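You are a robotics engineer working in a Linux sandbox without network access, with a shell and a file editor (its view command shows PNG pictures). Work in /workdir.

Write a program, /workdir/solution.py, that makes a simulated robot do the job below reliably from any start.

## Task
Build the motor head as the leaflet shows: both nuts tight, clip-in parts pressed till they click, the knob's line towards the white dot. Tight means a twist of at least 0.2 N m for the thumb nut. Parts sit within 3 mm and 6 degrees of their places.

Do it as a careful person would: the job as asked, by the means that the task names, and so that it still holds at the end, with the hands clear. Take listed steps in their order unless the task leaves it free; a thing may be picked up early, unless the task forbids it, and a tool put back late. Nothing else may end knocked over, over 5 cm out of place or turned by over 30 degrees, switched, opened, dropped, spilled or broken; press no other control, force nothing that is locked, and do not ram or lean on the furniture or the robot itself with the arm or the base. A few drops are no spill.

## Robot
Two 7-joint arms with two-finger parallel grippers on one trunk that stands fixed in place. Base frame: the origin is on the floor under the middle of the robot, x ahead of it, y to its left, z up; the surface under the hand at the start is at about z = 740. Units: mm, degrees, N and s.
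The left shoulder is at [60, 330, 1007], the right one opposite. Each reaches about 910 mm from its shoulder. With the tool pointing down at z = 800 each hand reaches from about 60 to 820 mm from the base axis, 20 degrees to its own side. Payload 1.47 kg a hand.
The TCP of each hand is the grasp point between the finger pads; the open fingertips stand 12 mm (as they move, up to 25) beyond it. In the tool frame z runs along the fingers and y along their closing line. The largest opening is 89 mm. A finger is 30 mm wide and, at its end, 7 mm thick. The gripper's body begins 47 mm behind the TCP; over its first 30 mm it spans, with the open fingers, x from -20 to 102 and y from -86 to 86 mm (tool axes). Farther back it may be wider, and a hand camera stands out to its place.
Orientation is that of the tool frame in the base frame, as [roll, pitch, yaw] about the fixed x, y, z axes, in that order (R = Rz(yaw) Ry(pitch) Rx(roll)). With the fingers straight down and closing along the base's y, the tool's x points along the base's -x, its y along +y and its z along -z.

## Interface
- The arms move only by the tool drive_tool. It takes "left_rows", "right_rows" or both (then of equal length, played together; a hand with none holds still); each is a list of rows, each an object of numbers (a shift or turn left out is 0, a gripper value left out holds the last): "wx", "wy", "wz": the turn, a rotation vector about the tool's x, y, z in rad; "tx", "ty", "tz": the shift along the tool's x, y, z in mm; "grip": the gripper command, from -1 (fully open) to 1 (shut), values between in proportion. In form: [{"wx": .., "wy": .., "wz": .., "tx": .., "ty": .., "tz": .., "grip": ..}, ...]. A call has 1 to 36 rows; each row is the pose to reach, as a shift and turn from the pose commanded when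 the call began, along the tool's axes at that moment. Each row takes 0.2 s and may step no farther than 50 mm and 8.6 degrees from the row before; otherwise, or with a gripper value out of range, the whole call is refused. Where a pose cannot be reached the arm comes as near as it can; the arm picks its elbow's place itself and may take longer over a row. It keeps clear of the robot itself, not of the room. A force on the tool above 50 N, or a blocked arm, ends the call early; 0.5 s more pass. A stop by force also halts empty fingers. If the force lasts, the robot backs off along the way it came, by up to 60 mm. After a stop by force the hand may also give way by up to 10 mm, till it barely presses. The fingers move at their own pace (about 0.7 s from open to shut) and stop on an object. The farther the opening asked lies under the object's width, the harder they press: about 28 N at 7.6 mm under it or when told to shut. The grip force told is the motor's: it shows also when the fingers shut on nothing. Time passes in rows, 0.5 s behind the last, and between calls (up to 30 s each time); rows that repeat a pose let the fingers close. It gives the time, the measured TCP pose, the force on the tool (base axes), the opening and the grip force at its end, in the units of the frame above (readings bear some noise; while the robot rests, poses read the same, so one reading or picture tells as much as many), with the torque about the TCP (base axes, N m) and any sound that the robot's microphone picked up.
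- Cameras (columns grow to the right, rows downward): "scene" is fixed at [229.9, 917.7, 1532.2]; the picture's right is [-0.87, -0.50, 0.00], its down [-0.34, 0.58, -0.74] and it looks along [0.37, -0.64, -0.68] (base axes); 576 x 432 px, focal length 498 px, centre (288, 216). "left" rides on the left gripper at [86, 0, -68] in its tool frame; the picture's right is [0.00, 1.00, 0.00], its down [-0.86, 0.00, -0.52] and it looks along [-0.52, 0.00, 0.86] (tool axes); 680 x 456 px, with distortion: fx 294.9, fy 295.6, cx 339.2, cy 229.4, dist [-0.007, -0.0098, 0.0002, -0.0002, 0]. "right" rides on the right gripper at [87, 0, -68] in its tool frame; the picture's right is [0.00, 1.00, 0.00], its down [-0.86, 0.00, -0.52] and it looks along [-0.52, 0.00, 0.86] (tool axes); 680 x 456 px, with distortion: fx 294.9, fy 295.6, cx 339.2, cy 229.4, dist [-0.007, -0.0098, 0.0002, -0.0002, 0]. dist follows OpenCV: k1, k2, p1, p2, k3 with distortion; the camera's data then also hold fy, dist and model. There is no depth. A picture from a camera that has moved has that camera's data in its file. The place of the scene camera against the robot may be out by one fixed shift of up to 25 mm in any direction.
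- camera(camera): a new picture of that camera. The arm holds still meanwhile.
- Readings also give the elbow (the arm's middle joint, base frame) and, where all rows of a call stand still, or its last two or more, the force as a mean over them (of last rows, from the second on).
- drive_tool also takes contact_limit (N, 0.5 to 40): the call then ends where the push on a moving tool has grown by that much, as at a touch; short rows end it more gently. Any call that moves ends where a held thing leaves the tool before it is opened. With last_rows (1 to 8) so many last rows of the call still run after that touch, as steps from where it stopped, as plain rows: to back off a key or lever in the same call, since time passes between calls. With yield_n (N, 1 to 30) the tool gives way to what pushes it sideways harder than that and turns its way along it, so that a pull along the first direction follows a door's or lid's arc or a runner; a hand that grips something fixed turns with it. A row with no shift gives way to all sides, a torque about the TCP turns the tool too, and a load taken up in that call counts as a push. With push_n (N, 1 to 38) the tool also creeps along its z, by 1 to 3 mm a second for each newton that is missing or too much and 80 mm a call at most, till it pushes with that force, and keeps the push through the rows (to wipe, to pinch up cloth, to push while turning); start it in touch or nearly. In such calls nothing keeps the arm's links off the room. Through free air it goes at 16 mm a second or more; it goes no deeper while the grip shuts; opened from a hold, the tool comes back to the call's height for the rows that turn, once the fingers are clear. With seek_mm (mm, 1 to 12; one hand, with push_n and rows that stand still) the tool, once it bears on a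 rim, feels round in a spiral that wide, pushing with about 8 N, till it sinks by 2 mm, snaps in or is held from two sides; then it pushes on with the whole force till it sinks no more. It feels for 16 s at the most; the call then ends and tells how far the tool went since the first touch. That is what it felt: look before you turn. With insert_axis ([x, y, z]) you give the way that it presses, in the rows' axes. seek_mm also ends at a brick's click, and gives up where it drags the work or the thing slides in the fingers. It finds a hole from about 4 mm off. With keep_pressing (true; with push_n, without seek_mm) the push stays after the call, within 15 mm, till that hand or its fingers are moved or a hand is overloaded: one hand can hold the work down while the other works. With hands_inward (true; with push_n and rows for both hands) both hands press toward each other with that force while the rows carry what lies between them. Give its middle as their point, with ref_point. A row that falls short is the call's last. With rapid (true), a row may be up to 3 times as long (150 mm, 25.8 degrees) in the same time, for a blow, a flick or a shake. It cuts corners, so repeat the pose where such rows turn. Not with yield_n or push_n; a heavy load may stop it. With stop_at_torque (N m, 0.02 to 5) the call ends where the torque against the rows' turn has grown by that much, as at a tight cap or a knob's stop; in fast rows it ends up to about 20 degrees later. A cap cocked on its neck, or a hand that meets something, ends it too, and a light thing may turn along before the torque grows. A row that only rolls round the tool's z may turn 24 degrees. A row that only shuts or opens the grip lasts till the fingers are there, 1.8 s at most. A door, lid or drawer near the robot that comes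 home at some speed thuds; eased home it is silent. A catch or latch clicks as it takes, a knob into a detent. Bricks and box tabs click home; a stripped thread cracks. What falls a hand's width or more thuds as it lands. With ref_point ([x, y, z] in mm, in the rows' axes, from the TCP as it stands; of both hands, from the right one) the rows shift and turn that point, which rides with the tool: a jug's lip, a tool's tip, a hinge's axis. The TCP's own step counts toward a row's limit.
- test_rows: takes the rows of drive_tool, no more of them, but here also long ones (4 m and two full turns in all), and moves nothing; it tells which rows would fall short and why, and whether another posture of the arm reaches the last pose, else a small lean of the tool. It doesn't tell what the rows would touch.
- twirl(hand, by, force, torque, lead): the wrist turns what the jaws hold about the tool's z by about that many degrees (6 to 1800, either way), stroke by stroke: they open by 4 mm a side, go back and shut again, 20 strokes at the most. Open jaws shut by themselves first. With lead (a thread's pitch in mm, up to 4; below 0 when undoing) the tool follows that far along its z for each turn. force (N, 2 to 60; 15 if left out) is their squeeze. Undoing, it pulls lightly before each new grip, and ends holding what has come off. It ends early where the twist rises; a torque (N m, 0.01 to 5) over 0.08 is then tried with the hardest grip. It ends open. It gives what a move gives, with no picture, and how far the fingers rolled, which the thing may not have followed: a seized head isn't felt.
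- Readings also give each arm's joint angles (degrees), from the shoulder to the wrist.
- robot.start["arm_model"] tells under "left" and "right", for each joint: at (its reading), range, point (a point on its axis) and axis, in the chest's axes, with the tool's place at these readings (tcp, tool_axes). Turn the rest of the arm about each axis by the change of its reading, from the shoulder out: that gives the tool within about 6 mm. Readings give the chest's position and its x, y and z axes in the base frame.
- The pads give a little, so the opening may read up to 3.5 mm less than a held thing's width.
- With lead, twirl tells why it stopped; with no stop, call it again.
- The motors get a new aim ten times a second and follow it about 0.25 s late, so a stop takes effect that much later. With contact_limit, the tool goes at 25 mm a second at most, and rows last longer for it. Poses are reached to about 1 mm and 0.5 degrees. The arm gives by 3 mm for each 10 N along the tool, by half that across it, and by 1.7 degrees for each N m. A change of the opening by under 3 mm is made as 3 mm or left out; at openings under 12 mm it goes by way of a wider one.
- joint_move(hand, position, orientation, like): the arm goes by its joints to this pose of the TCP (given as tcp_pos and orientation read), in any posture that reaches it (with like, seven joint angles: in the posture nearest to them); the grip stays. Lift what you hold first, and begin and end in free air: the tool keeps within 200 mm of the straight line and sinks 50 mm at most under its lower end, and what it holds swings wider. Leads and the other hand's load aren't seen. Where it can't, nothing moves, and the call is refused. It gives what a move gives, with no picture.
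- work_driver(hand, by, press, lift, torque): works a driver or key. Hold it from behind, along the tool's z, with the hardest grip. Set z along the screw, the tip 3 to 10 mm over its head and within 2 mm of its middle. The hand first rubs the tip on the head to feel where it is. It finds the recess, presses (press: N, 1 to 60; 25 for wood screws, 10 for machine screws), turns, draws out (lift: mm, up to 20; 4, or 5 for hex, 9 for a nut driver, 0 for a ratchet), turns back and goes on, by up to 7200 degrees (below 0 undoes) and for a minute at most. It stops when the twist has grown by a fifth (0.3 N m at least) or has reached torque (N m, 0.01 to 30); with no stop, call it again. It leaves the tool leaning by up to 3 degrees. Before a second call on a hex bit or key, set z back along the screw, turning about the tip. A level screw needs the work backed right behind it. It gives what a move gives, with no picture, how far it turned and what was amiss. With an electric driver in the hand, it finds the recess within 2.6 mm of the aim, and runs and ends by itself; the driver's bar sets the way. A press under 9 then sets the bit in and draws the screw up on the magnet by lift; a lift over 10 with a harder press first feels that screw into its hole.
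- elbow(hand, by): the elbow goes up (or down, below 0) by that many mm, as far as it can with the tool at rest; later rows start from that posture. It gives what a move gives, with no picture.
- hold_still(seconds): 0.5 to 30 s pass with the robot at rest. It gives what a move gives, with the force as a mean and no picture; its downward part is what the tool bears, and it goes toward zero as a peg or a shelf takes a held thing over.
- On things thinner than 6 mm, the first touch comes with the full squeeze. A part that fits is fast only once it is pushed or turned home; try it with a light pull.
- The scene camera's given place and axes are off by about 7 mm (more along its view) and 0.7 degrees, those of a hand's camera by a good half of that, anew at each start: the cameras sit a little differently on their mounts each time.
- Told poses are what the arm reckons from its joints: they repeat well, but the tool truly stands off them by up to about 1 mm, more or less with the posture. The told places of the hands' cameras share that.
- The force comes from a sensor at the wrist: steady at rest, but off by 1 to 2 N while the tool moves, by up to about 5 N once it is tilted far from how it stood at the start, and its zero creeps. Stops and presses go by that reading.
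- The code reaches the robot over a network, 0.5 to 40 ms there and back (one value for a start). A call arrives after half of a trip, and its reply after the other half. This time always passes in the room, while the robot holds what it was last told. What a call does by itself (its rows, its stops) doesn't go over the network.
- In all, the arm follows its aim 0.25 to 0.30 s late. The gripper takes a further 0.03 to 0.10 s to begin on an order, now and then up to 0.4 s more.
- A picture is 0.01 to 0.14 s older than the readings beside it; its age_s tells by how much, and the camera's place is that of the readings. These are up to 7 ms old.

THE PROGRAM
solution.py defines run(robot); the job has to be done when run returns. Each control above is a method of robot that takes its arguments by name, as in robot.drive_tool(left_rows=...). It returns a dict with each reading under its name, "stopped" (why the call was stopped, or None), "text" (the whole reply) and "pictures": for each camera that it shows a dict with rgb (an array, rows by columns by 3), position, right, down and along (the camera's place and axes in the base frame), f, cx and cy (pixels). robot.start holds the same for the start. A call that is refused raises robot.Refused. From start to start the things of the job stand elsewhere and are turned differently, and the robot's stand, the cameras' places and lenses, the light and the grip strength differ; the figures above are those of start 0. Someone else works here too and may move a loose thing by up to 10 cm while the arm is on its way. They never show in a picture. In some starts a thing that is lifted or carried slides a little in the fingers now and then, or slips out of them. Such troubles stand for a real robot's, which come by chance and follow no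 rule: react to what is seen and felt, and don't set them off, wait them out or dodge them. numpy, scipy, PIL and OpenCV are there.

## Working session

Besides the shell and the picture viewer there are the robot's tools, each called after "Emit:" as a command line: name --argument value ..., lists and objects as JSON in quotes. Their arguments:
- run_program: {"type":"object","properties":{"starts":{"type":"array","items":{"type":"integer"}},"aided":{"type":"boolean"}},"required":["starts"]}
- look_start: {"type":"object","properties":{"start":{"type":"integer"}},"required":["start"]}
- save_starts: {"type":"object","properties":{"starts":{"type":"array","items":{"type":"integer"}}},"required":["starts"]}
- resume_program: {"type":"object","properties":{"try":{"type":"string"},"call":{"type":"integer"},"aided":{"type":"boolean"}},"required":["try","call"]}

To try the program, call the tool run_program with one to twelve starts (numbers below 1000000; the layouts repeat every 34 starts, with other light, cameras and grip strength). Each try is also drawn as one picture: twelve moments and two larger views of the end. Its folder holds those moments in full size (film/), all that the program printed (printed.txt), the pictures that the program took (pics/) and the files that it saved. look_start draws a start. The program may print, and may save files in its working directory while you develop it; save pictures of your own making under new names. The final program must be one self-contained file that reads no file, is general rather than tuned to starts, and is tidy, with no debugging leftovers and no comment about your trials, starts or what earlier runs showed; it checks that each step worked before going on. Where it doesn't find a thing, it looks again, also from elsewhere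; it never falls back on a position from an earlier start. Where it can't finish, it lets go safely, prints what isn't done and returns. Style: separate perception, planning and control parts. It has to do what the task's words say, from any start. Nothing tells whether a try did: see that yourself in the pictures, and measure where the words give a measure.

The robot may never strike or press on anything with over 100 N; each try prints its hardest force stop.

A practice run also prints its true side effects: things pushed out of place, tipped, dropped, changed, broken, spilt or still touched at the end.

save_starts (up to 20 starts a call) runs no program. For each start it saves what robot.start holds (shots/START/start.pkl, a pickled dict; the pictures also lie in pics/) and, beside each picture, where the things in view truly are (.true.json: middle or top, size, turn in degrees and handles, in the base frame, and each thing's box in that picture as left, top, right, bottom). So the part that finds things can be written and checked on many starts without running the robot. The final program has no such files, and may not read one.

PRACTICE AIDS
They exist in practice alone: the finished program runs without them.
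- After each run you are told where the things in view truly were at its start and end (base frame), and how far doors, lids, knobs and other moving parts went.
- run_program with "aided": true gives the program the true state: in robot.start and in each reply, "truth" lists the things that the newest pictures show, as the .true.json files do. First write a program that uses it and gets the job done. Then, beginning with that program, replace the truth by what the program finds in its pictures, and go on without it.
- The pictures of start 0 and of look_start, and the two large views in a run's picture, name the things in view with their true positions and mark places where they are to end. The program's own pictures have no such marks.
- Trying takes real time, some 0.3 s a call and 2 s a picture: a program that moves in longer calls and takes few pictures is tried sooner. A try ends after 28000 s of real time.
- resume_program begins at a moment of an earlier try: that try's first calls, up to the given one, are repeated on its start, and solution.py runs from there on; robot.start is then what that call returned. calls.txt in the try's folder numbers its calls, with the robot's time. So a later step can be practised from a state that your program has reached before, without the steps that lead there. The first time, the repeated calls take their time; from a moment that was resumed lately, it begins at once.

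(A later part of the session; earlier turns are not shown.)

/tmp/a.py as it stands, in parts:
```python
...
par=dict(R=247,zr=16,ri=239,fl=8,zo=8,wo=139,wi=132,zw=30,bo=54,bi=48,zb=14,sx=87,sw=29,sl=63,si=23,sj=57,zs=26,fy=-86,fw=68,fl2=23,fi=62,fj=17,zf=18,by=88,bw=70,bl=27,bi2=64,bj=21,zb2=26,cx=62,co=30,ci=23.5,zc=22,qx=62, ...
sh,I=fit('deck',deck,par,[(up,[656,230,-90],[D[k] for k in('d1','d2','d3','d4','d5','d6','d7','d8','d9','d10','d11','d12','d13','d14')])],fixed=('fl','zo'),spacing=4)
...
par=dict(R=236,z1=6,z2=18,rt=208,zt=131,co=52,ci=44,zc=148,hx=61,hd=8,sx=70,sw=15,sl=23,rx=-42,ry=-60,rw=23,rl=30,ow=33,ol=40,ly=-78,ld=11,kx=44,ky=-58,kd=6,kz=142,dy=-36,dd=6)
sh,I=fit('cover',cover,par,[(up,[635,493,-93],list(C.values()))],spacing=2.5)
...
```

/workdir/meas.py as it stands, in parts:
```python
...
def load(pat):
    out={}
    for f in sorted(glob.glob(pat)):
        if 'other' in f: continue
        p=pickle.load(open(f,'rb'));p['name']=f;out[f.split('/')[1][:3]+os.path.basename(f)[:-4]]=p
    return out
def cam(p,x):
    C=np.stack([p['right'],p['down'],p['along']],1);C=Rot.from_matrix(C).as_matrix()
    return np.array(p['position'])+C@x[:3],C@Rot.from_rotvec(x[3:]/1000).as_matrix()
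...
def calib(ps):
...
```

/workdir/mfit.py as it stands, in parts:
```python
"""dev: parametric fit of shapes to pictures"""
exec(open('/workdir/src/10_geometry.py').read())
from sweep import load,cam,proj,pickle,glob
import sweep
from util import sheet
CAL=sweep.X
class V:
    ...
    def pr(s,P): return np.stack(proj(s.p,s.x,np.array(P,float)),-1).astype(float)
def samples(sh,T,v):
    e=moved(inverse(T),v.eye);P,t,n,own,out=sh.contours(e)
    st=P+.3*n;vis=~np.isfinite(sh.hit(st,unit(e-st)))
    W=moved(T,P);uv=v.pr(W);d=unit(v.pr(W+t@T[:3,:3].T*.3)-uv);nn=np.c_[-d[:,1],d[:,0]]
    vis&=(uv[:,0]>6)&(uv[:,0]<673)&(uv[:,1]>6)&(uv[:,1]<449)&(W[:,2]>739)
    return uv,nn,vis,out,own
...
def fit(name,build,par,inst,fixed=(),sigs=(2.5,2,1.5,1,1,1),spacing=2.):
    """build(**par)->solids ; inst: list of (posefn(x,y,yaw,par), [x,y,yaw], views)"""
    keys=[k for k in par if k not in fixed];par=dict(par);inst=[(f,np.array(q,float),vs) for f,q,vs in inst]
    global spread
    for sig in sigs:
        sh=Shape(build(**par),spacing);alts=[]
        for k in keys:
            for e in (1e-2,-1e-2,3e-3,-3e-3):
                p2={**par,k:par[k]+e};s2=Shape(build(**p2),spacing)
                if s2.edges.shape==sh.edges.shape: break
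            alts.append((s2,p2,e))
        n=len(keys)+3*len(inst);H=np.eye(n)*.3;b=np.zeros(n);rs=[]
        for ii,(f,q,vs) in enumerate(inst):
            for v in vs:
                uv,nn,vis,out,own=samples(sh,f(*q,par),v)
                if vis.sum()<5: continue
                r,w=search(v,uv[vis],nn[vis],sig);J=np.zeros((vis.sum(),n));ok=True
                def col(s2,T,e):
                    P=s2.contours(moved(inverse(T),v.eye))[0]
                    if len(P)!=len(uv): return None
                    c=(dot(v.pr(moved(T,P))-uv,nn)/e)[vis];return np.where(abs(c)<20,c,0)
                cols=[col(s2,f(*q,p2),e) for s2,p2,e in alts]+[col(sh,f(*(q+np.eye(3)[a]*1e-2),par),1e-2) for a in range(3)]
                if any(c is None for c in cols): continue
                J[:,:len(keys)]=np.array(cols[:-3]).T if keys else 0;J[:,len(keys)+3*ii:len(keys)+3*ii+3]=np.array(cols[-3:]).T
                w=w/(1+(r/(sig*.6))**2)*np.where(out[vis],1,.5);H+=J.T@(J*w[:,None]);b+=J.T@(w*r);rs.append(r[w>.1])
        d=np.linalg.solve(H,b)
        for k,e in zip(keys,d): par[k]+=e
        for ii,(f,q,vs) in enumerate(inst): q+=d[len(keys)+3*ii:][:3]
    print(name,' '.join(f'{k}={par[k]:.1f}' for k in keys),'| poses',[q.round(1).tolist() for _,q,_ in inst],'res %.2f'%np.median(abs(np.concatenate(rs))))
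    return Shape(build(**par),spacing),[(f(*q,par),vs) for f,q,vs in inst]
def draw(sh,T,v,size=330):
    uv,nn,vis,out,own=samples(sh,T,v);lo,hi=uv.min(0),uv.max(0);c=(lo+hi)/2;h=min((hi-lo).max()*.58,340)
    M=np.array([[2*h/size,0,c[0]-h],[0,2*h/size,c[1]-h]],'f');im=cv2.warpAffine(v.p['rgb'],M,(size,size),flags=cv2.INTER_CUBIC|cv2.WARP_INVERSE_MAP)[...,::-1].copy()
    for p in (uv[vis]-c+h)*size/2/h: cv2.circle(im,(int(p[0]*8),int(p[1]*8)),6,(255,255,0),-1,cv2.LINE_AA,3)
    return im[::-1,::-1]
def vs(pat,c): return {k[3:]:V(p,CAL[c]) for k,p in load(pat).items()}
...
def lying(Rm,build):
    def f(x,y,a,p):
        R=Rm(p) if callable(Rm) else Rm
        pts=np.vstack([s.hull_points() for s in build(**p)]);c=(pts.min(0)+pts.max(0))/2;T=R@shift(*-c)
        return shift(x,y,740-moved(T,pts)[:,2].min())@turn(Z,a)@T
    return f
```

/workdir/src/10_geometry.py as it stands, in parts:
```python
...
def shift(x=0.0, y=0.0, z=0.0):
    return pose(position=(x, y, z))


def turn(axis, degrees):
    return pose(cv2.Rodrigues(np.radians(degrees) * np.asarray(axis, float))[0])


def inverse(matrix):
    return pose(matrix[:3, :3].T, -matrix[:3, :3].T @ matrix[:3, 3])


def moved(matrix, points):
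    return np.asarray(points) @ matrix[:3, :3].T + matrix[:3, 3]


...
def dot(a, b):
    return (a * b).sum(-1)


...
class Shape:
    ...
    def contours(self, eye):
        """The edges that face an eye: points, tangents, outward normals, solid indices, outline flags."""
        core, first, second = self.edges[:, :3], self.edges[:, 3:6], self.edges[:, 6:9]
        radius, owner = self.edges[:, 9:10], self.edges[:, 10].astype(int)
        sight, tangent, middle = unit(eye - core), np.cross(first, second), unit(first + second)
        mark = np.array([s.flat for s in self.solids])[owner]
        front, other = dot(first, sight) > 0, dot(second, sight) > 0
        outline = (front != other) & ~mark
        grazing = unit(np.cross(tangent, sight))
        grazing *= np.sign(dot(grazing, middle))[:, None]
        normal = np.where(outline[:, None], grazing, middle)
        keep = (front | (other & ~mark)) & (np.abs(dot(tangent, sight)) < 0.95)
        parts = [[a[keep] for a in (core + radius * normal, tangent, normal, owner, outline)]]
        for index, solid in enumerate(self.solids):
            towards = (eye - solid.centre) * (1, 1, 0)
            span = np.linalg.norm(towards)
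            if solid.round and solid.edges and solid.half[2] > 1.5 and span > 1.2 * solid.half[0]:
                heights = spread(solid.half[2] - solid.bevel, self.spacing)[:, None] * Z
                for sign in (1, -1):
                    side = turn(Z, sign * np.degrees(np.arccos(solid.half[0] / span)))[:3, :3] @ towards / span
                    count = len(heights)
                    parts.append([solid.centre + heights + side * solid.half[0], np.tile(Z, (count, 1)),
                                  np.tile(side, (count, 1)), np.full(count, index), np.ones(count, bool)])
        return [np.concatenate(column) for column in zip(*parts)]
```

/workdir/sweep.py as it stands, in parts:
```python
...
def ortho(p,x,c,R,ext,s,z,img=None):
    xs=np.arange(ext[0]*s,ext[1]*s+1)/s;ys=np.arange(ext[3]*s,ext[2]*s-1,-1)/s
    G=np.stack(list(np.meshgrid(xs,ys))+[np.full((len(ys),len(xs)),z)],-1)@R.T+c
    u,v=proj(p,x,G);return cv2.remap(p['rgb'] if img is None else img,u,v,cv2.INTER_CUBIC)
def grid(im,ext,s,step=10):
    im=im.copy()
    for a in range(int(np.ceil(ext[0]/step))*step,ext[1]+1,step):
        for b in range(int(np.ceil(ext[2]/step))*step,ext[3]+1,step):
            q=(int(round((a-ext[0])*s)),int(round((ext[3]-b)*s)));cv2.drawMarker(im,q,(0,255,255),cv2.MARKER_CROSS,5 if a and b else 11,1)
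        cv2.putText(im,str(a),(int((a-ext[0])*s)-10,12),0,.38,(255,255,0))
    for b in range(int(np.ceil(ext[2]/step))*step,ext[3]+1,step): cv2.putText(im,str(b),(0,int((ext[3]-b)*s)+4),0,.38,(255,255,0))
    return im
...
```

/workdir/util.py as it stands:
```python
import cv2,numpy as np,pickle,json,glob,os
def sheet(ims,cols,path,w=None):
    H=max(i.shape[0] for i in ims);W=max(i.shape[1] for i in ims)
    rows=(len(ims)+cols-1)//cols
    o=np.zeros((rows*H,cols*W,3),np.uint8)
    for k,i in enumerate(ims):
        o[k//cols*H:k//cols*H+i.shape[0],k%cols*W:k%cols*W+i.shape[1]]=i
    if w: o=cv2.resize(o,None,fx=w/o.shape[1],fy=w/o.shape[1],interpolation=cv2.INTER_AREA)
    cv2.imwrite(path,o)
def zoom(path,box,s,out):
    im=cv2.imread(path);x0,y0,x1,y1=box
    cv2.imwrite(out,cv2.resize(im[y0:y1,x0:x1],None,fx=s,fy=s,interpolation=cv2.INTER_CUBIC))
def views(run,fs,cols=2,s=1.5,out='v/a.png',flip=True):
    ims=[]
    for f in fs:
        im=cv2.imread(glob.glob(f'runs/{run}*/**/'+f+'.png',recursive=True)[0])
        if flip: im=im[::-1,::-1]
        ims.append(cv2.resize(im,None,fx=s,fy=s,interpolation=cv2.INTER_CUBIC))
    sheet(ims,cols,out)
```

View /workdir/v/a.png

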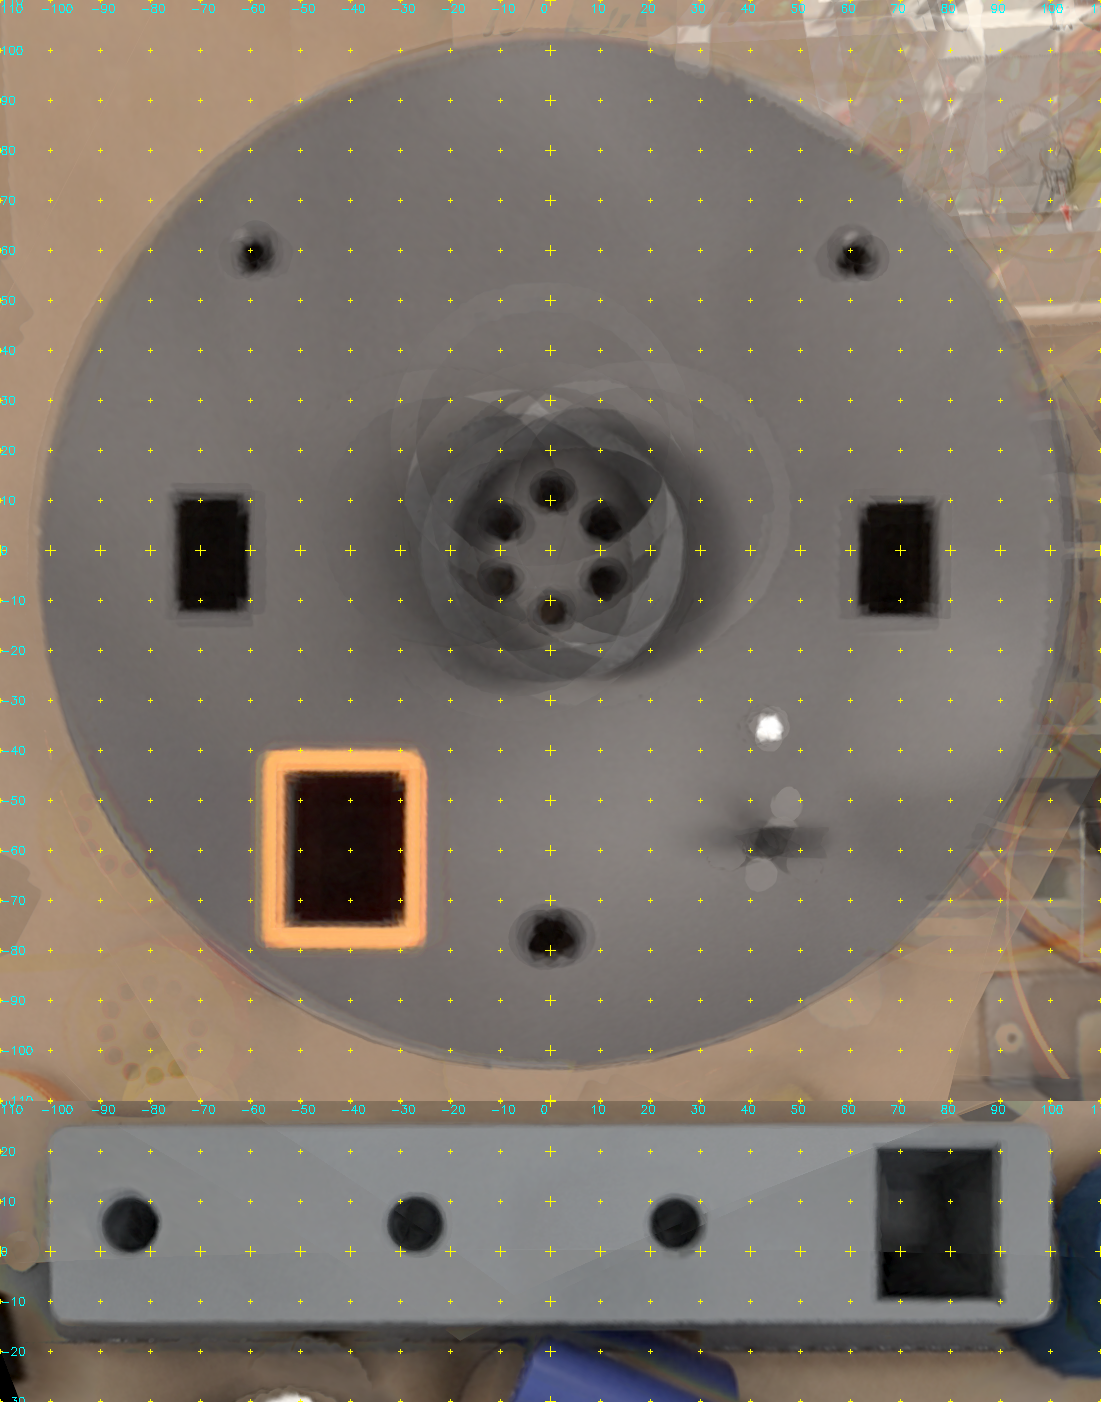

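```bash
cd /workdir; rm -f v/*.png; python3 - <<'E'
s=open('mfit.py').read()
s=s.replace("""                    if len(P)!=len(uv): return None
                    c=(dot(v.pr(moved(T,P))-uv,nn)/e)[vis];return np.where(abs(c)<20,c,0)""","""                    if len(P)!=len(P0) or abs(P-P0).max()>.2: P=P[cKDTree(P).query(P0)[1]]
                    c=(dot(v.pr(moved(T,P))-uv,nn)/e)[vis];return np.where(abs(c)<20,c,0)""")
s=s.replace("ok=True\n","P0=sh.contours(moved(inverse(T0:=f(*q,par)),v.eye))[0]\n").replace("import sweep\n","import sweep\nfrom scipy.spatial import cKDTree\n")
s=s.replace("for e in (1e-2,-1e-2,3e-3,-3e-3):","for e in (1e-2,-1e-2):").replace("par=dict(par);inst","par={k:v+(np.random.rand()-.5)*.1*(k in keys) for k,v in par.items()};inst")
open('mfit.py','w').write(s)
E
export OMP_NUM_THREADS=1; time python3 /tmp/a.py
```

```text
deck R=248.5 zr=16.0 ri=241.4 wo=139.2 wi=133.2 zw=30.6 bo=51.1 bi=49.7 zb=13.8 sx=86.0 sw=29.4 sl=63.6 si=23.3 sj=57.5 zs=25.8 fy=-86.2 fw=67.5 fl2=23.2 fi=62.0 fj=17.9 zf=17.8 by=87.5 bw=71.4 bl=24.7 bi2=65.3 bj=24.6 zb2=26.1 cx=62.0 co=31.1 ci=24.1 zc=21.9 qx=62.0 qo=29.5 qi=23.2 zq=17.8 ex=143.7 ez=15.2 eh=10.9 ew=33.6 eo=159.2 tx=61.0 td=14.2 tz=137.4 ud=5.7 uz=155.5 | poses [[656.5, 230.2, -89.9]] res 0.39
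cover R=235.6 z1=6.0 z2=17.6 rt=209.9 zt=131.5 co=51.8 ci=43.9 zc=147.7 hx=60.8 hd=7.5 sx=70.0 sw=15.0 sl=24.1 rx=-42.1 ry=-60.1 rw=24.7 rl=31.8 ow=33.2 ol=40.3 ly=-77.6 ld=10.7 kx=44.2 ky=-58.1 kd=5.7 kz=142.7 dy=-35.0 dd=5.4 | poses [[634.9, 492.7, -93.3]] res 0.29
rack L=200.1 W=39.8 H=21.6 a=-83.9 b=-27.0 c=24.9 d=11.0 e=10.2 px=76.8 pw=23.3 pl=30.4 | poses [[480.4, 230.0, -89.9]] res 0.26
real	0m23.494s
user	0m23.280s
sys	0m0.159s
```

```bash
cd /workdir; export OMP_NUM_THREADS=1; cat > /tmp/a.py <<'E'
import sys;sys.path.insert(0,'/workdir')
from mfit import *
D=vs('runs/006*/d*.pkl','2L');S=Solid
def deck(R,zr,ri,fl,zo,wo,wi,zw,bo,bi,zb,sx,sw,sl,si,sj,zs,fy,fw,fl2,fi,fj,zf,by,bw,bl,bi2,bj,zb2,cx,co,ci,zc,qx,qo,qi,zq,ex,ez,eh,ew,eo,tx,td,tz,ud,uz):
    o=[S(R-1,(0,zo),'k'),S(R,(zo,zr),'o',hole=ri),S(ri,(zo,fl),'k',edges=False),S(wo,(fl,zw),'k',hole=wi),S(bo,(fl,zb),'k',hole=bi),
       S((fw,fl2),(fl,zf),'k',(0,fy),(fi,fj)),S((bw,bl),(fl,zb2),'k',(0,by),(bi2,bj)),S(co,(fl,zc),'w',(-cx,-cx),ci),S((qo,qo),(fl,zq),'w',(qx,-qx),(qi,qi))]
    for g in(1,-1): o+=[S((sw,sl),(fl,zs),'k',(g*sx,0),(si,sj)),S((eo-124,ew),(0,ez),'k',(g*(eo+124)/2,0),bevel=1.),S(eh,(ez,ez),'k',(g*ex,0)),S(td,(fl,tz),'k',(g*tx,tx)),S(ud,(tz,uz),'w',(g*tx,tx))]
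    return o
par=dict(R=247.5,zr=16,ri=241,fl=8,zo=7,wo=139,wi=133,zw=30,bo=55,bi=49,zb=14,sx=86,sw=29.3,sl=63.3,si=23.3,sj=57.3,zs=26,fy=-86,fw=67.5,fl2=23.5,fi=61.5,fj=17.5,zf=18,by=88,bw=71.3,bl=27.3,bi2=65.3,bj=21.3,zb2=26,cx=62,co=31,ci=24,zc=22,qx=62,qo=29.3,qi=23.3,zq=18,ex=143.5,ez=15,eh=11,ew=34,eo=160,tx=61,td=14,tz=138,ud=6,uz=156)
sh,I=fit('deck',deck,par,[(up,[656.5,230.2,-90],[D[k] for k in('d1','d2','d3','d4','d5','d6','d7','d8','d9','d10','d11','d12','d13','d14')])],fixed=('fl',),spacing=4,sigs=(1,.8,.7,.7))
ims=[draw(sh,I[0][0],D[k],990) for k in('d7','d4')]
sheet(ims,2,'v/a.png')
R=vs('runs/008*/[mp]*.pkl','16R');L=vs('runs/008*/q*.pkl','16L');R0=vs('runs/005*/r_*.pkl','16R')
ims=[]
def pick(V,c,maxd=260):
    o=[]
    for v in V.values():
        uv=v.pr([c])[0]
        if np.linalg.norm(v.eye-c)<maxd and 40<uv[0]<640 and 30<uv[1]<(290 if not 230<uv[0]<450 else 420): o.append(v)
    return o
def go(name,b,par,inst,n=2,**k):
    inst=[(f,q,pick(V,np.array([q[0],q[1],750.]))) for f,q,V in inst]
    sh,I=fit(name,b,par,inst,**k);T,v=I[0];v=sorted(v,key=lambda a:np.linalg.norm(a.eye-T[:3,3]))
    for j in range(n): ims.append(draw(sh,T,v[min(j,len(v)-1)]))
def post(pd,pz,bd,bz,hd,hz,**k): return [S(pd,(0,pz),'o',bevel=1),S(bd,(pz,bz),'o'),S(hd,(bz,hz),'o',bevel=1.5)]
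lp=lying(lambda p:turn(Y,-p['t']),post)
go('post',post,dict(pd=10,pz=11,bd=16,bz=38,hd=25,hz=45,t=80),[(lp,[432,44,-3],R),(lp,[593,-65,-177],R)],fixed=('hz',))
def lamp(pd,pz,hd,hz,**k): return [S(pd,(0,pz),'k',bevel=.5),S(hd,(pz,hz),'g',bevel=1.5)]
go('lamp',lamp,dict(pd=9,pz=12,hd=15,hz=24,t=90),[(lying(lambda p:turn(Y,-p['t']),lamp),[430,2,1],R)])
def rocker(w,l,z1,fw,fl,z2,rw,rl,z3): return [S((w,l),(0,z1),'k',bevel=.5),S((fw,fl),(z1,z2),'k',bevel=.5),S((rw,rl),(z2,z3),'r',bevel=1)]
go('rocker',rocker,dict(w=22,l=29,z1=17,fw=26,fl=33,z2=19,rw=18,rl=25,z3=25),[(up,[389,164,-88],L)],n=3)
def knob(d,h): return [S(d,(0,h),'g',bevel=1.5)]
go('knob',knob,dict(d=28,h=18),[(up,[442,460,0],L)],n=1)
def nut(d,h,bd,bz): return [S(bd,(0,bz),'w'),S(d,(bz,h),'w',hole=6,bevel=.5)]
go('nut',nut,dict(d=27,h=18,bd=14,bz=7),[(up,[400,357,0],L),(up,[396,-60,0],R)])
def handle(L,W,H,t,lx,lw,ll,lz,pw,pl): return [S((L,W),(H-t,H),'o',bevel=3)]+[a for g in(1,-1) for a in(S((lw,ll),(lz,H-t),'o',(g*lx,0),bevel=2),S((pw,pl),(0,lz),'o',(g*lx,0),bevel=1))]
v=R['p6'];
go('handle',handle,dict(L=160,W=27,H=68,t=16,lx=70,lw=20,ll=27,lz=9,pw=13,pl=21),[(up,[457,-148,-87],R)],n=4,sigs=(4,4,3,3,2,1.5,1,1))
def board(fw,ft,fz,pw,pt,py,H): return [S((fw,ft),(0,fz),'k',bevel=1),S((pw,pt),(fz,H),'g',(0,py))]
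go('board',board,dict(fw=60,ft=16,fz=10,pw=68,pt=2,py=3,H=56),[(lambda x,y,a,p:shift(x,y,748)@turn(Z,a)@turn(X,90)@shift(0,0,-28),[527,-75,-21],R)],n=2,fixed=('ft',))
def ring(d,h,i): return [S(d,(0,h),'r',hole=i,bevel=.5)]
go('gasket',ring,dict(d=92,h=10,i=58),[(up,[698,-253,0],R)],n=1)
go('mount',ring,dict(d=41,h=15,i=28),[(up,[634,-368,0],R)],n=1)
go('pad',lambda d,h:[S(d,(0,h),'y',bevel=.5)],dict(d=41,h=15),[(up,[417,578,0],L)],n=1)
def motor(d,h,sw,sl,sz,bw,bl,bz0,bz,cd,cz): return [S(d,(0,h),'g',bevel=3),S((sw,sl),(h,sz),'g',bevel=4),S((bw,bl),(bz0,bz),'k',bevel=2),S(cd,(bz,cz),'w',bevel=1)]
sh,I=fit('motor',motor,dict(d=129,h=36,sw=84,sl=64,sz=76,bw=92,bl=28,bz0=86,bz=100,cd=27,cz=113),[(up,[700,-75,-82],[R[k] for k in R if k[0]=='m'])],sigs=(5,4,3,3,2,1.5,1,1))
ims+=[draw(sh,I[0][0],v) for v in I[0][1]]
sheet(ims,6,'v/b.png')
E
time python3 /tmp/a.py
```

```text
deck R=248.3 zr=16.1 ri=242.0 zo=6.7 wo=139.2 wi=134.0 zw=30.5 bo=55.5 bi=49.6 zb=14.5 sx=86.0 sw=29.4 sl=63.6 si=23.3 sj=57.6 zs=25.9 fy=-86.2 fw=67.5 fl2=23.2 fi=62.2 fj=18.0 zf=18.0 by=87.5 bw=71.4 bl=24.8 bi2=65.5 bj=24.5 zb2=26.2 cx=62.1 co=31.1 ci=24.1 zc=21.9 qx=62.0 qo=29.4 qi=23.2 zq=17.8 ex=143.8 ez=15.0 eh=10.9 ew=33.8 eo=159.7 tx=61.0 td=14.1 tz=137.6 ud=5.8 uz=155.6 | poses [[656.5, 230.2, -89.9]] res 0.32
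post pd=9.4 pz=13.0 bd=15.7 bz=38.4 hd=25.1 t=79.4 | poses [[432.1, 45.0, -2.6], [593.1, -64.3, -177.1]] res 0.57
lamp pd=8.6 pz=11.4 hd=14.0 hz=22.0 t=88.9 | poses [[429.9, 2.8, 0.9]] res 0.53
rocker w=21.5 l=28.7 z1=16.8 fw=26.2 fl=33.4 z2=17.1 rw=17.9 rl=24.8 z3=24.3 | poses [[389.2, 163.6, -87.9]] res 0.25
knob d=29.8 h=17.7 | poses [[442.0, 459.8, -0.0]] res 0.32
nut d=27.3 h=17.3 bd=13.7 bz=6.8 | poses [[399.6, 356.2, 0.0], [395.9, -59.8, 0.1]] res 0.39
handle L=161.9 W=26.6 H=70.7 t=22.6 lx=71.1 lw=20.3 ll=27.7 lz=14.2 pw=10.6 pl=23.5 | poses [[456.9, -146.9, -86.6]] res 0.46
board fw=60.2 fz=10.7 pw=67.8 pt=0.1 py=4.1 H=55.4 | poses [[527.1, -74.2, -21.1]] res 0.48
gasket d=92.8 h=9.2 i=59.6 | poses [[698.2, -251.9, 0.0]] res 0.53
mount d=42.7 h=14.4 i=30.8 | poses [[635.0, -367.4, -0.1]] res 0.56
pad d=41.9 h=14.3 | poses [[417.3, 577.6, 0.0]] res 0.43
motor d=124.6 h=38.4 sw=81.0 sl=58.0 sz=76.0 bw=99.4 bl=28.9 bz0=90.8 bz=98.4 cd=27.6 cz=113.6 | poses [[700.4, -75.5, -82.3]] res 0.44
real	0m16.541s
user	0m16.108s
sys	0m0.353s
```

View /workdir/v/a.png

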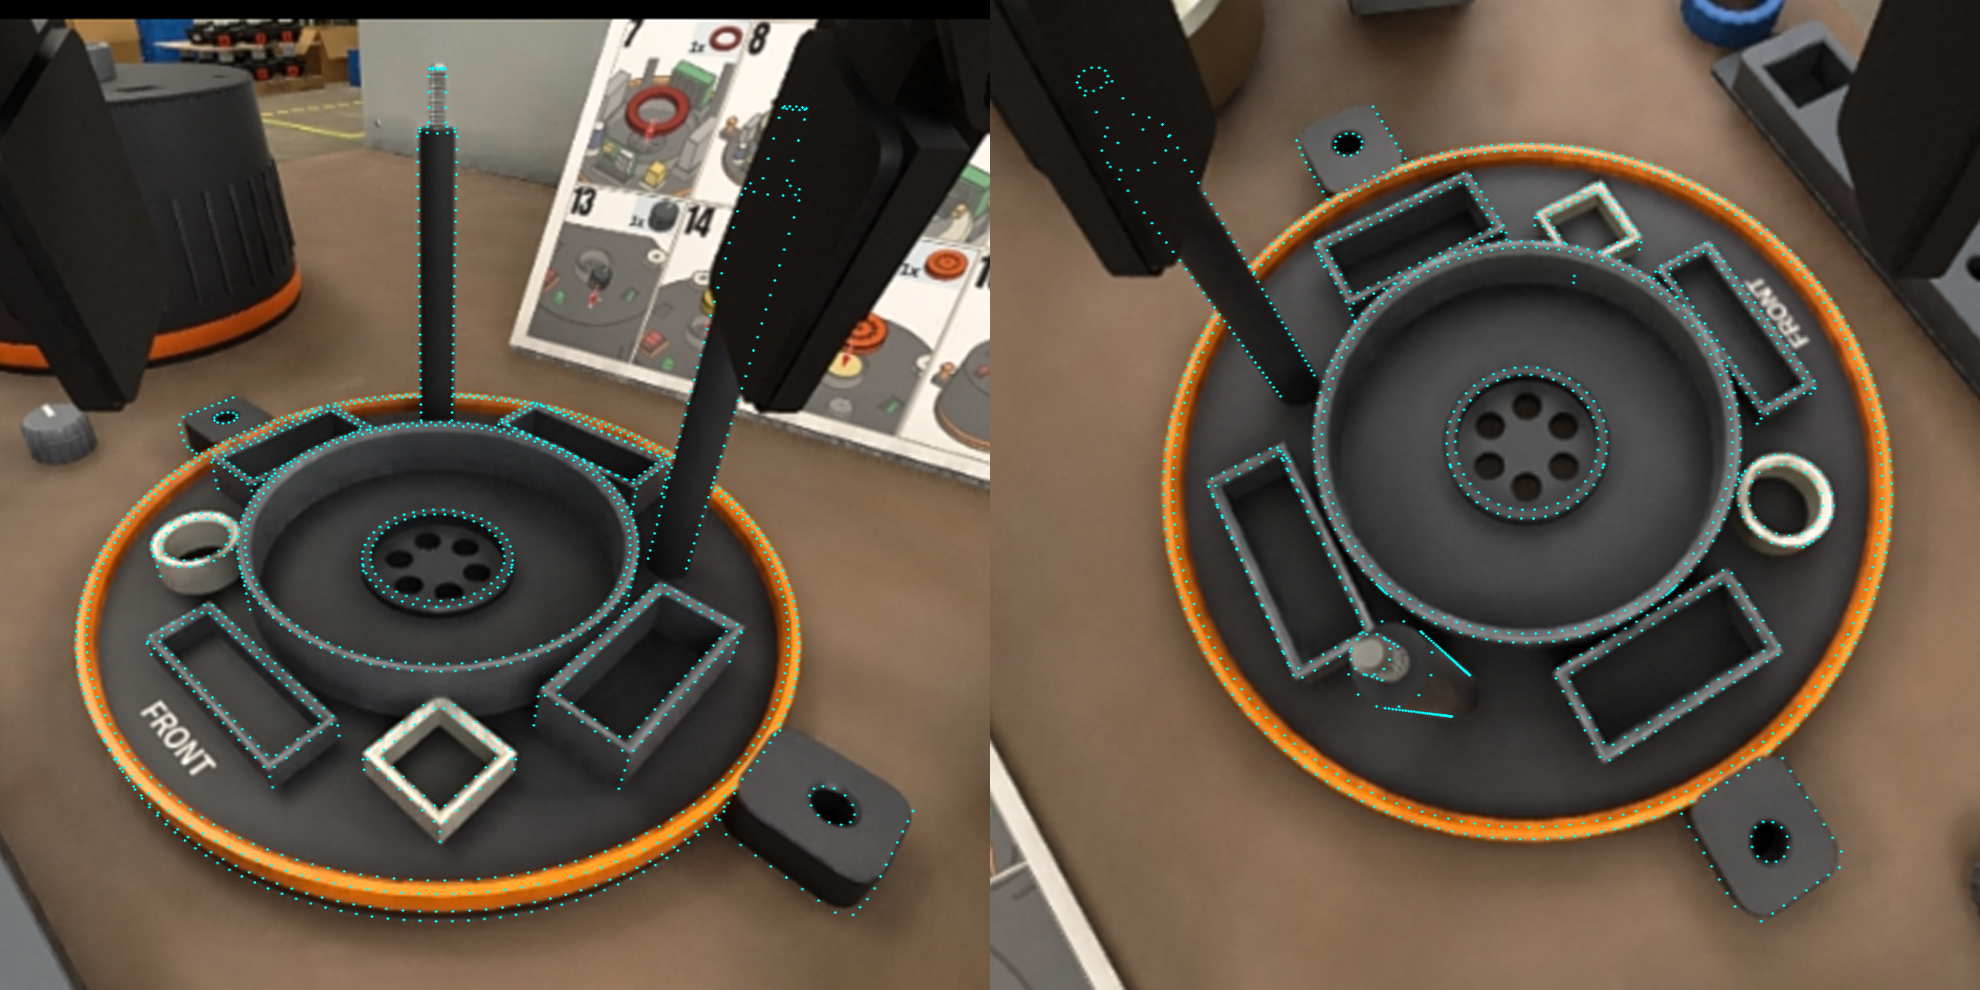

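View /workdir/v/b.png

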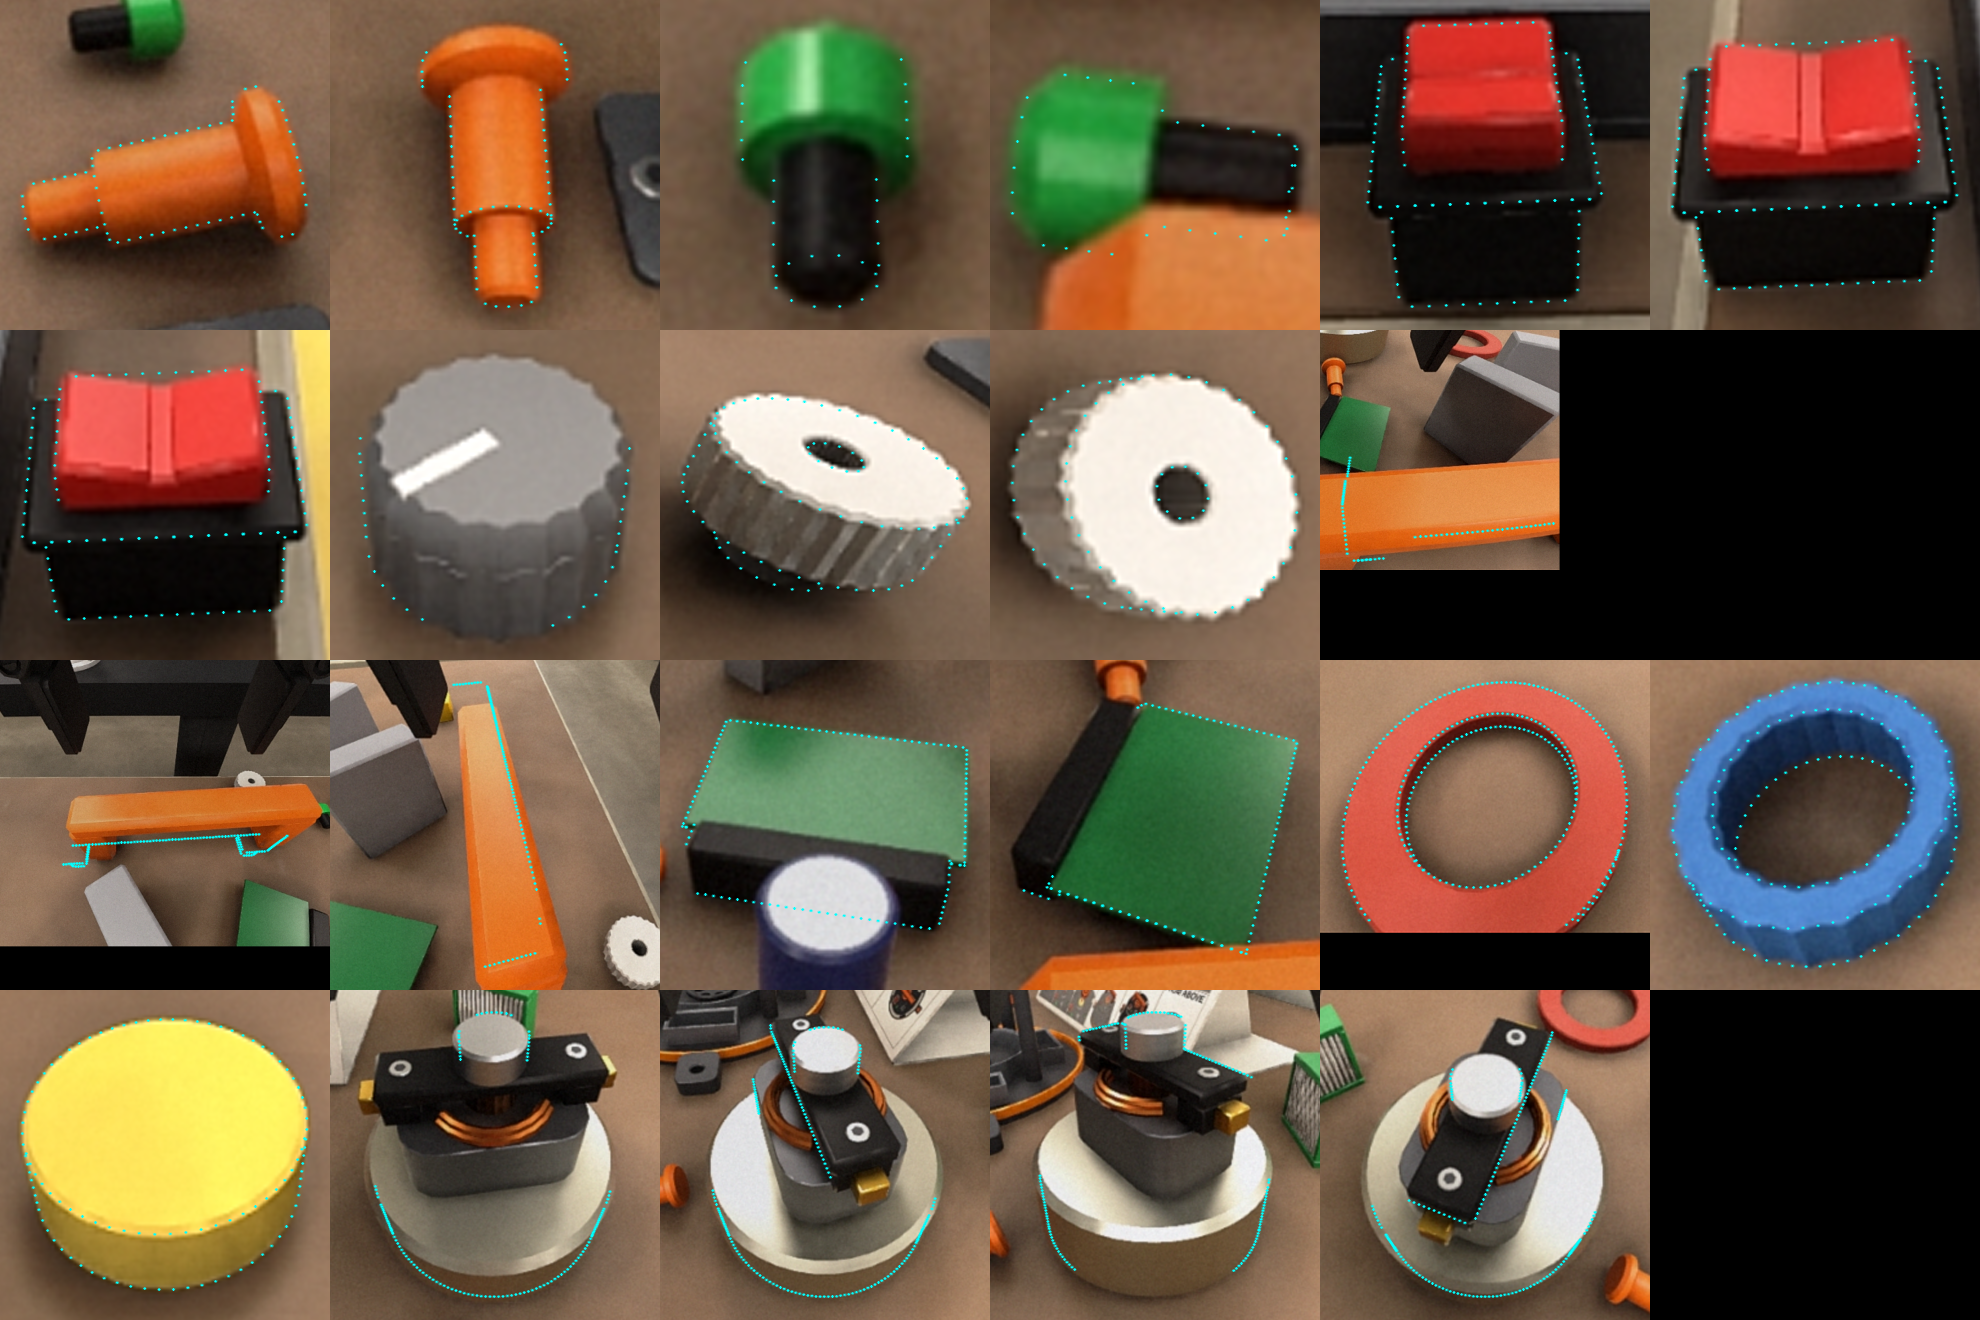

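```bash
cd /workdir; export OMP_NUM_THREADS=1; rm v/*.png; python3 - <<'E'
s=open('src/10_geometry.py').read()
s=s.replace('''        """The edges that face an eye: points, tangents, outward normals, solid indices, outline flags."""''','''        """The edges that face an eye: points, tangents, probes just off the solid, solid indices, outline flags."""''')
s=s.replace("""        parts = [[a[keep] for a in (core + radius * normal, tangent, normal, owner, outline)]]""","""        probe = core + radius * (first + second) + 0.3 * middle
        parts = [[a[keep] for a in (core + radius * normal, tangent, probe, owner, outline)]]""")
s=s.replace("""                    count = len(heights)
                    parts.append([solid.centre + heights + side * solid.half[0], np.tile(Z, (count, 1)),
                                  np.tile(side, (count, 1)), np.full(count, index), np.ones(count, bool)])""","""                    line = solid.centre + heights + side * solid.half[0]
                    parts.append([line, np.tile(Z, (len(line), 1)), line + 0.3 * side,
                                  np.full(len(line), index), np.ones(len(line), bool)])""")
open('src/10_geometry.py','w').write(s)
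s=open('mfit.py').read()
s=s.replace("st=P+.3*n;","st=n;")
open('mfit.py','w').write(s)
E
python3 - <<'E'
import meas,pickle
meas.OFF=.5
X=pickle.load(open('cal.pkl','rb'))
X['0R']=meas.calib(list(meas.load('runs/005*/r_*.pkl').values())+list(meas.load('runs/004*/leaf_[17]*.pkl').values()))
X['0L']=meas.calib(list(meas.load('runs/005*/l_*.pkl').values())+list(meas.load('runs/003*/leaf_*70.pkl').values()))
pickle.dump(X,open('cal.pkl','wb'))
E
cat > /tmp/a.py <<'E'
import sys;sys.path.insert(0,'/workdir')
from mfit import *
S=Solid
R=vs('runs/008*/[mp]*.pkl','16R');L=vs('runs/008*/q*.pkl','16L');R0=vs('runs/005*/r_*.pkl','0R');L0=vs('runs/005*/l_*.pkl','0L')
ims=[]
def pick(V,c,maxd=260):
    o=[]
    for v in V.values():
        uv=v.pr([c])[0]
        if np.linalg.norm(v.eye-c)<maxd and 40<uv[0]<640 and 30<uv[1]<(290 if not 230<uv[0]<450 else 420): o.append(v)
    return o
def go(name,b,par,inst,n=2,maxd=260,**k):
    inst=[(f,q,pick(V,np.array([q[0],q[1],750.]),maxd)) for f,q,V in inst]
    sh,I=fit(name,b,par,inst,**k);T,v=I[0];v=sorted(v,key=lambda a:np.linalg.norm(a.eye-T[:3,3]))
    for j in range(n): ims.append(draw(sh,T,v[min(j,len(v)-1)]))
def post(pd,pz,bd,bz,hd,hz,**k): return [S(pd,(0,pz),'o',bevel=1),S(bd,(pz,bz),'o'),S(hd,(bz,hz),'o',bevel=2)]
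lp=lying(lambda p:turn(Y,-p['t']),post)
go('post',post,dict(pd=10,pz=13,bd=16,bz=38,hd=25,hz=45,t=80),[(lp,[432,44,-3],R),(lp,[593,-65,-177],R)],fixed=('hz',),n=1)
def lamp(pd,pz,hd,hz,**k): return [S(pd,(0,pz),'k',bevel=1),S(hd,(pz,pz+6),'g'),S(hd,(pz+1,hz),'g',bevel=2.5)]
go('lamp',lamp,dict(pd=9,pz=11.5,hd=14,hz=22,t=90),[(lying(lambda p:turn(Y,-p['t']),lamp),[430,2,1],R)],n=1)
go('knob',lambda d,h:[S(d,(0,h),'g',bevel=1.5)],dict(d=29,h=18),[(up,[442,460,0],L)],n=1)
def handle(L,W,H,t,lx,lw,ll,lz,pw,pl): return [S((L,W),(H-t,H),'o',bevel=4)]+[a for g in(1,-1) for a in(S((lw,ll),(lz,H-t),'o',(g*lx,0),bevel=3),S((pw,pl),(0,lz),'o',(g*lx,0),bevel=1))]
go('handle',handle,dict(L=162,W=27,H=66,t=18,lx=70,lw=20,ll=27,lz=11,pw=13,pl=22),[(up,[443,-137,-87],R)],n=5,sigs=(5,5,4,4,3,3,2,1.5,1,1),maxd=300)
def board(fw,ft,fz,pw,pt,py,H,hx,hw,hy,h0,h1,yx,yw,yy,y0,y1): return [S((fw,ft),(0,fz),'k',bevel=1),S((pw,pt),(fz,H),'g',(0,py)),S((hw,py-1-hy),(h0,h1),'w',(hx,(hy+py-1)/2)),S((yw,py-1-yy),(y0,y1),'y',(yx,(yy+py-1)/2),bevel=1)]
go('board',board,dict(fw=60,ft=16,fz=10,pw=68,pt=2,py=3,H=56,hx=15,hw=26,hy=-8,h0=20,h1=52,yx=-18,yw=18,yy=-5,y0=40,y1=51),[(up,[588,-53,-90],R0)],n=3,fixed=('ft','pt'),sigs=(4,3,2,1.5,1,1))
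def filt(w,t,H,tw,tt,tz): return [S((w,t),(0,tz),'g',bevel=.5),S((tw,tt),(tz,H),'g',bevel=1)]
go('filter',filt,dict(w=64,t=20,H=60,tw=64,tt=20,tz=54),[(up,[510,-93,38],R0)],n=2)
go('sil',lambda w,l,H:[S((w,l),(0,H),'g',bevel=2)],dict(w=22,l=56,H=66),[(up,[566,-235,-24],R),(up,[517,-165,125],R)],n=1)
go('relay',lambda w,l,H:[S((w,l),(0,H),'g',bevel=1.5)],dict(w=30,l=22,H=22),[(up,[503,-319,-126],R)],n=1)
go('cap',lambda d,H,t:[S(d,(0,H),'g',bevel=1),S(t,(H,H),'w')],dict(d=22,H=46,t=18),[(up,[543,-15,0],R)],n=1)
o,C=cam(L0['l_f'].p,CAL['0L']);r=C@[(680-399/1.4-339.2)/295,(456-(1599-1276)/1.4-229.4)/295,1];c=o+r*(755-o[2])/r[2];print(c)
go('vent',lambda d,H,t:[S(d,(0,H),'g',bevel=2),S(t,(H,H),'w')],dict(d=60,H=14,t=6),[(up,[c[0],c[1],0],L0)],n=2,maxd=330,sigs=(4,3,2,1.5,1,1))
def motor(d,h,sw,sl,sz,bw,bl,bz0,bz,cd,cz): return [S(d,(0,h),'g',bevel=4),S((sw,sl),(h,sz),'g',bevel=4),S((bw,bl),(bz0,bz),'k',bevel=2),S(cd,(bz,cz),'w',bevel=1)]
sh,I=fit('motor',motor,dict(d=129,h=40,sw=81,sl=60,sz=76,bw=99,bl=29,bz0=88,bz=99,cd=28,cz=113),[(up,[700,-75,-82],[R[k] for k in R if k[0]=='m'])],sigs=(3,3,2,1.5,1,1))
ims+=[draw(sh,I[0][0],v) for v in I[0][1]]
sheet(ims,6,'v/b.png')
# gripper ortho
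import sweep
def g(im): return (255*(np.clip(im,0,255)/255)**.5).astype(np.uint8)[...,::-1]
G=load('runs/008*/g*.pkl');o=[]
for k,zp,A in (('g00_-1',-15,np.array([[0,0,-1],[0,1,0],[1,0,0.]])),('g00_1',-15,np.array([[0,0,-1],[0,1,0],[1,0,0.]])),('g10_1',0,None)):
    (p,Rm),w=pickle.load(open(glob.glob(f'runs/008*/{k}_other.pkl')[0],'rb'))
    if A is None: B=np.stack([Rm[:,2],Rm[:,0],Rm[:,1]],1);c=p
    else: B=np.stack([Rm[:,2],Rm[:,1],Rm[:,0]],1);c=p
    ext=(-170,30,-40 if A is None else 0,110 if A is None else 95)
    if A is None: ext=(-170,30,-60,110)
    o.append(sweep.grid(g(sweep.ortho(G['008'+k],CAL['16L'],c,B,ext,4,zp)),ext,4))
cv2.imwrite('v/a.png',np.hstack([np.vstack([o[0],o[1]]),np.vstack([o[2],np.zeros((o[0].shape[0]*2-o[2].shape[0],801,3),np.uint8)])]))
E
time python3 /tmp/a.py
```

```text
[ 14.13 -22.94  12.19 -12.05  -1.93 -13.54] 3554 0.7010080968816577
[ 1.65  0.72 -4.16 -4.98  3.37 -4.69] 1021 0.16295645577726925
post pd=9.4 pz=13.0 bd=15.7 bz=39.1 hd=25.3 t=79.6 | poses [[432.1, 45.0, -2.4], [593.2, -64.3, -177.1]] res 0.56
lamp pd=8.6 pz=11.7 hd=14.1 hz=22.3 t=88.9 | poses [[430.0, 2.8, 1.2]] res 0.51
knob d=29.7 h=17.4 | poses [[441.8, 459.9, 0.0]] res 0.49
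handle L=163.4 W=26.3 H=67.4 t=20.8 lx=69.3 lw=21.3 ll=28.8 lz=13.2 pw=8.7 pl=29.1 | poses [[442.1, -135.5, -86.4]] res 0.46
board fw=58.3 fz=11.3 pw=68.9 py=2.1 H=56.3 hx=15.9 hw=26.3 hy=-7.8 h0=22.5 h1=48.6 yx=-17.9 yw=20.3 yy=-5.6 y0=43.0 y1=51.8 | poses [[587.8, -53.0, -89.6]] res 0.37
filter w=63.9 t=22.0 H=60.1 tw=62.9 tt=21.2 tz=54.1 | poses [[509.2, -93.3, 38.1]] res 0.33
sil w=22.0 l=55.8 H=65.6 | poses [[566.8, -233.7, -24.8], [517.2, -164.1, 124.3]] res 0.45
relay w=30.7 l=22.6 H=21.6 | poses [[502.8, -319.0, -124.8]] res 0.60
cap d=22.6 H=45.4 t=19.2 | poses [[543.1, -14.0, 0.1]] res 0.48
[445.72 592.94 755.  ]
vent d=59.1 H=14.8 t=5.6 | poses [[446.0, 593.4, 0.1]] res 0.36
motor d=129.5 h=39.8 sw=80.2 sl=60.0 sz=77.8 bw=97.2 bl=27.5 bz0=87.8 bz=98.4 cd=28.3 cz=112.9 | poses [[700.1, -74.6, -81.9]] res 0.54
real	0m5.629s
user	0m5.464s
sys	0m0.184s
```

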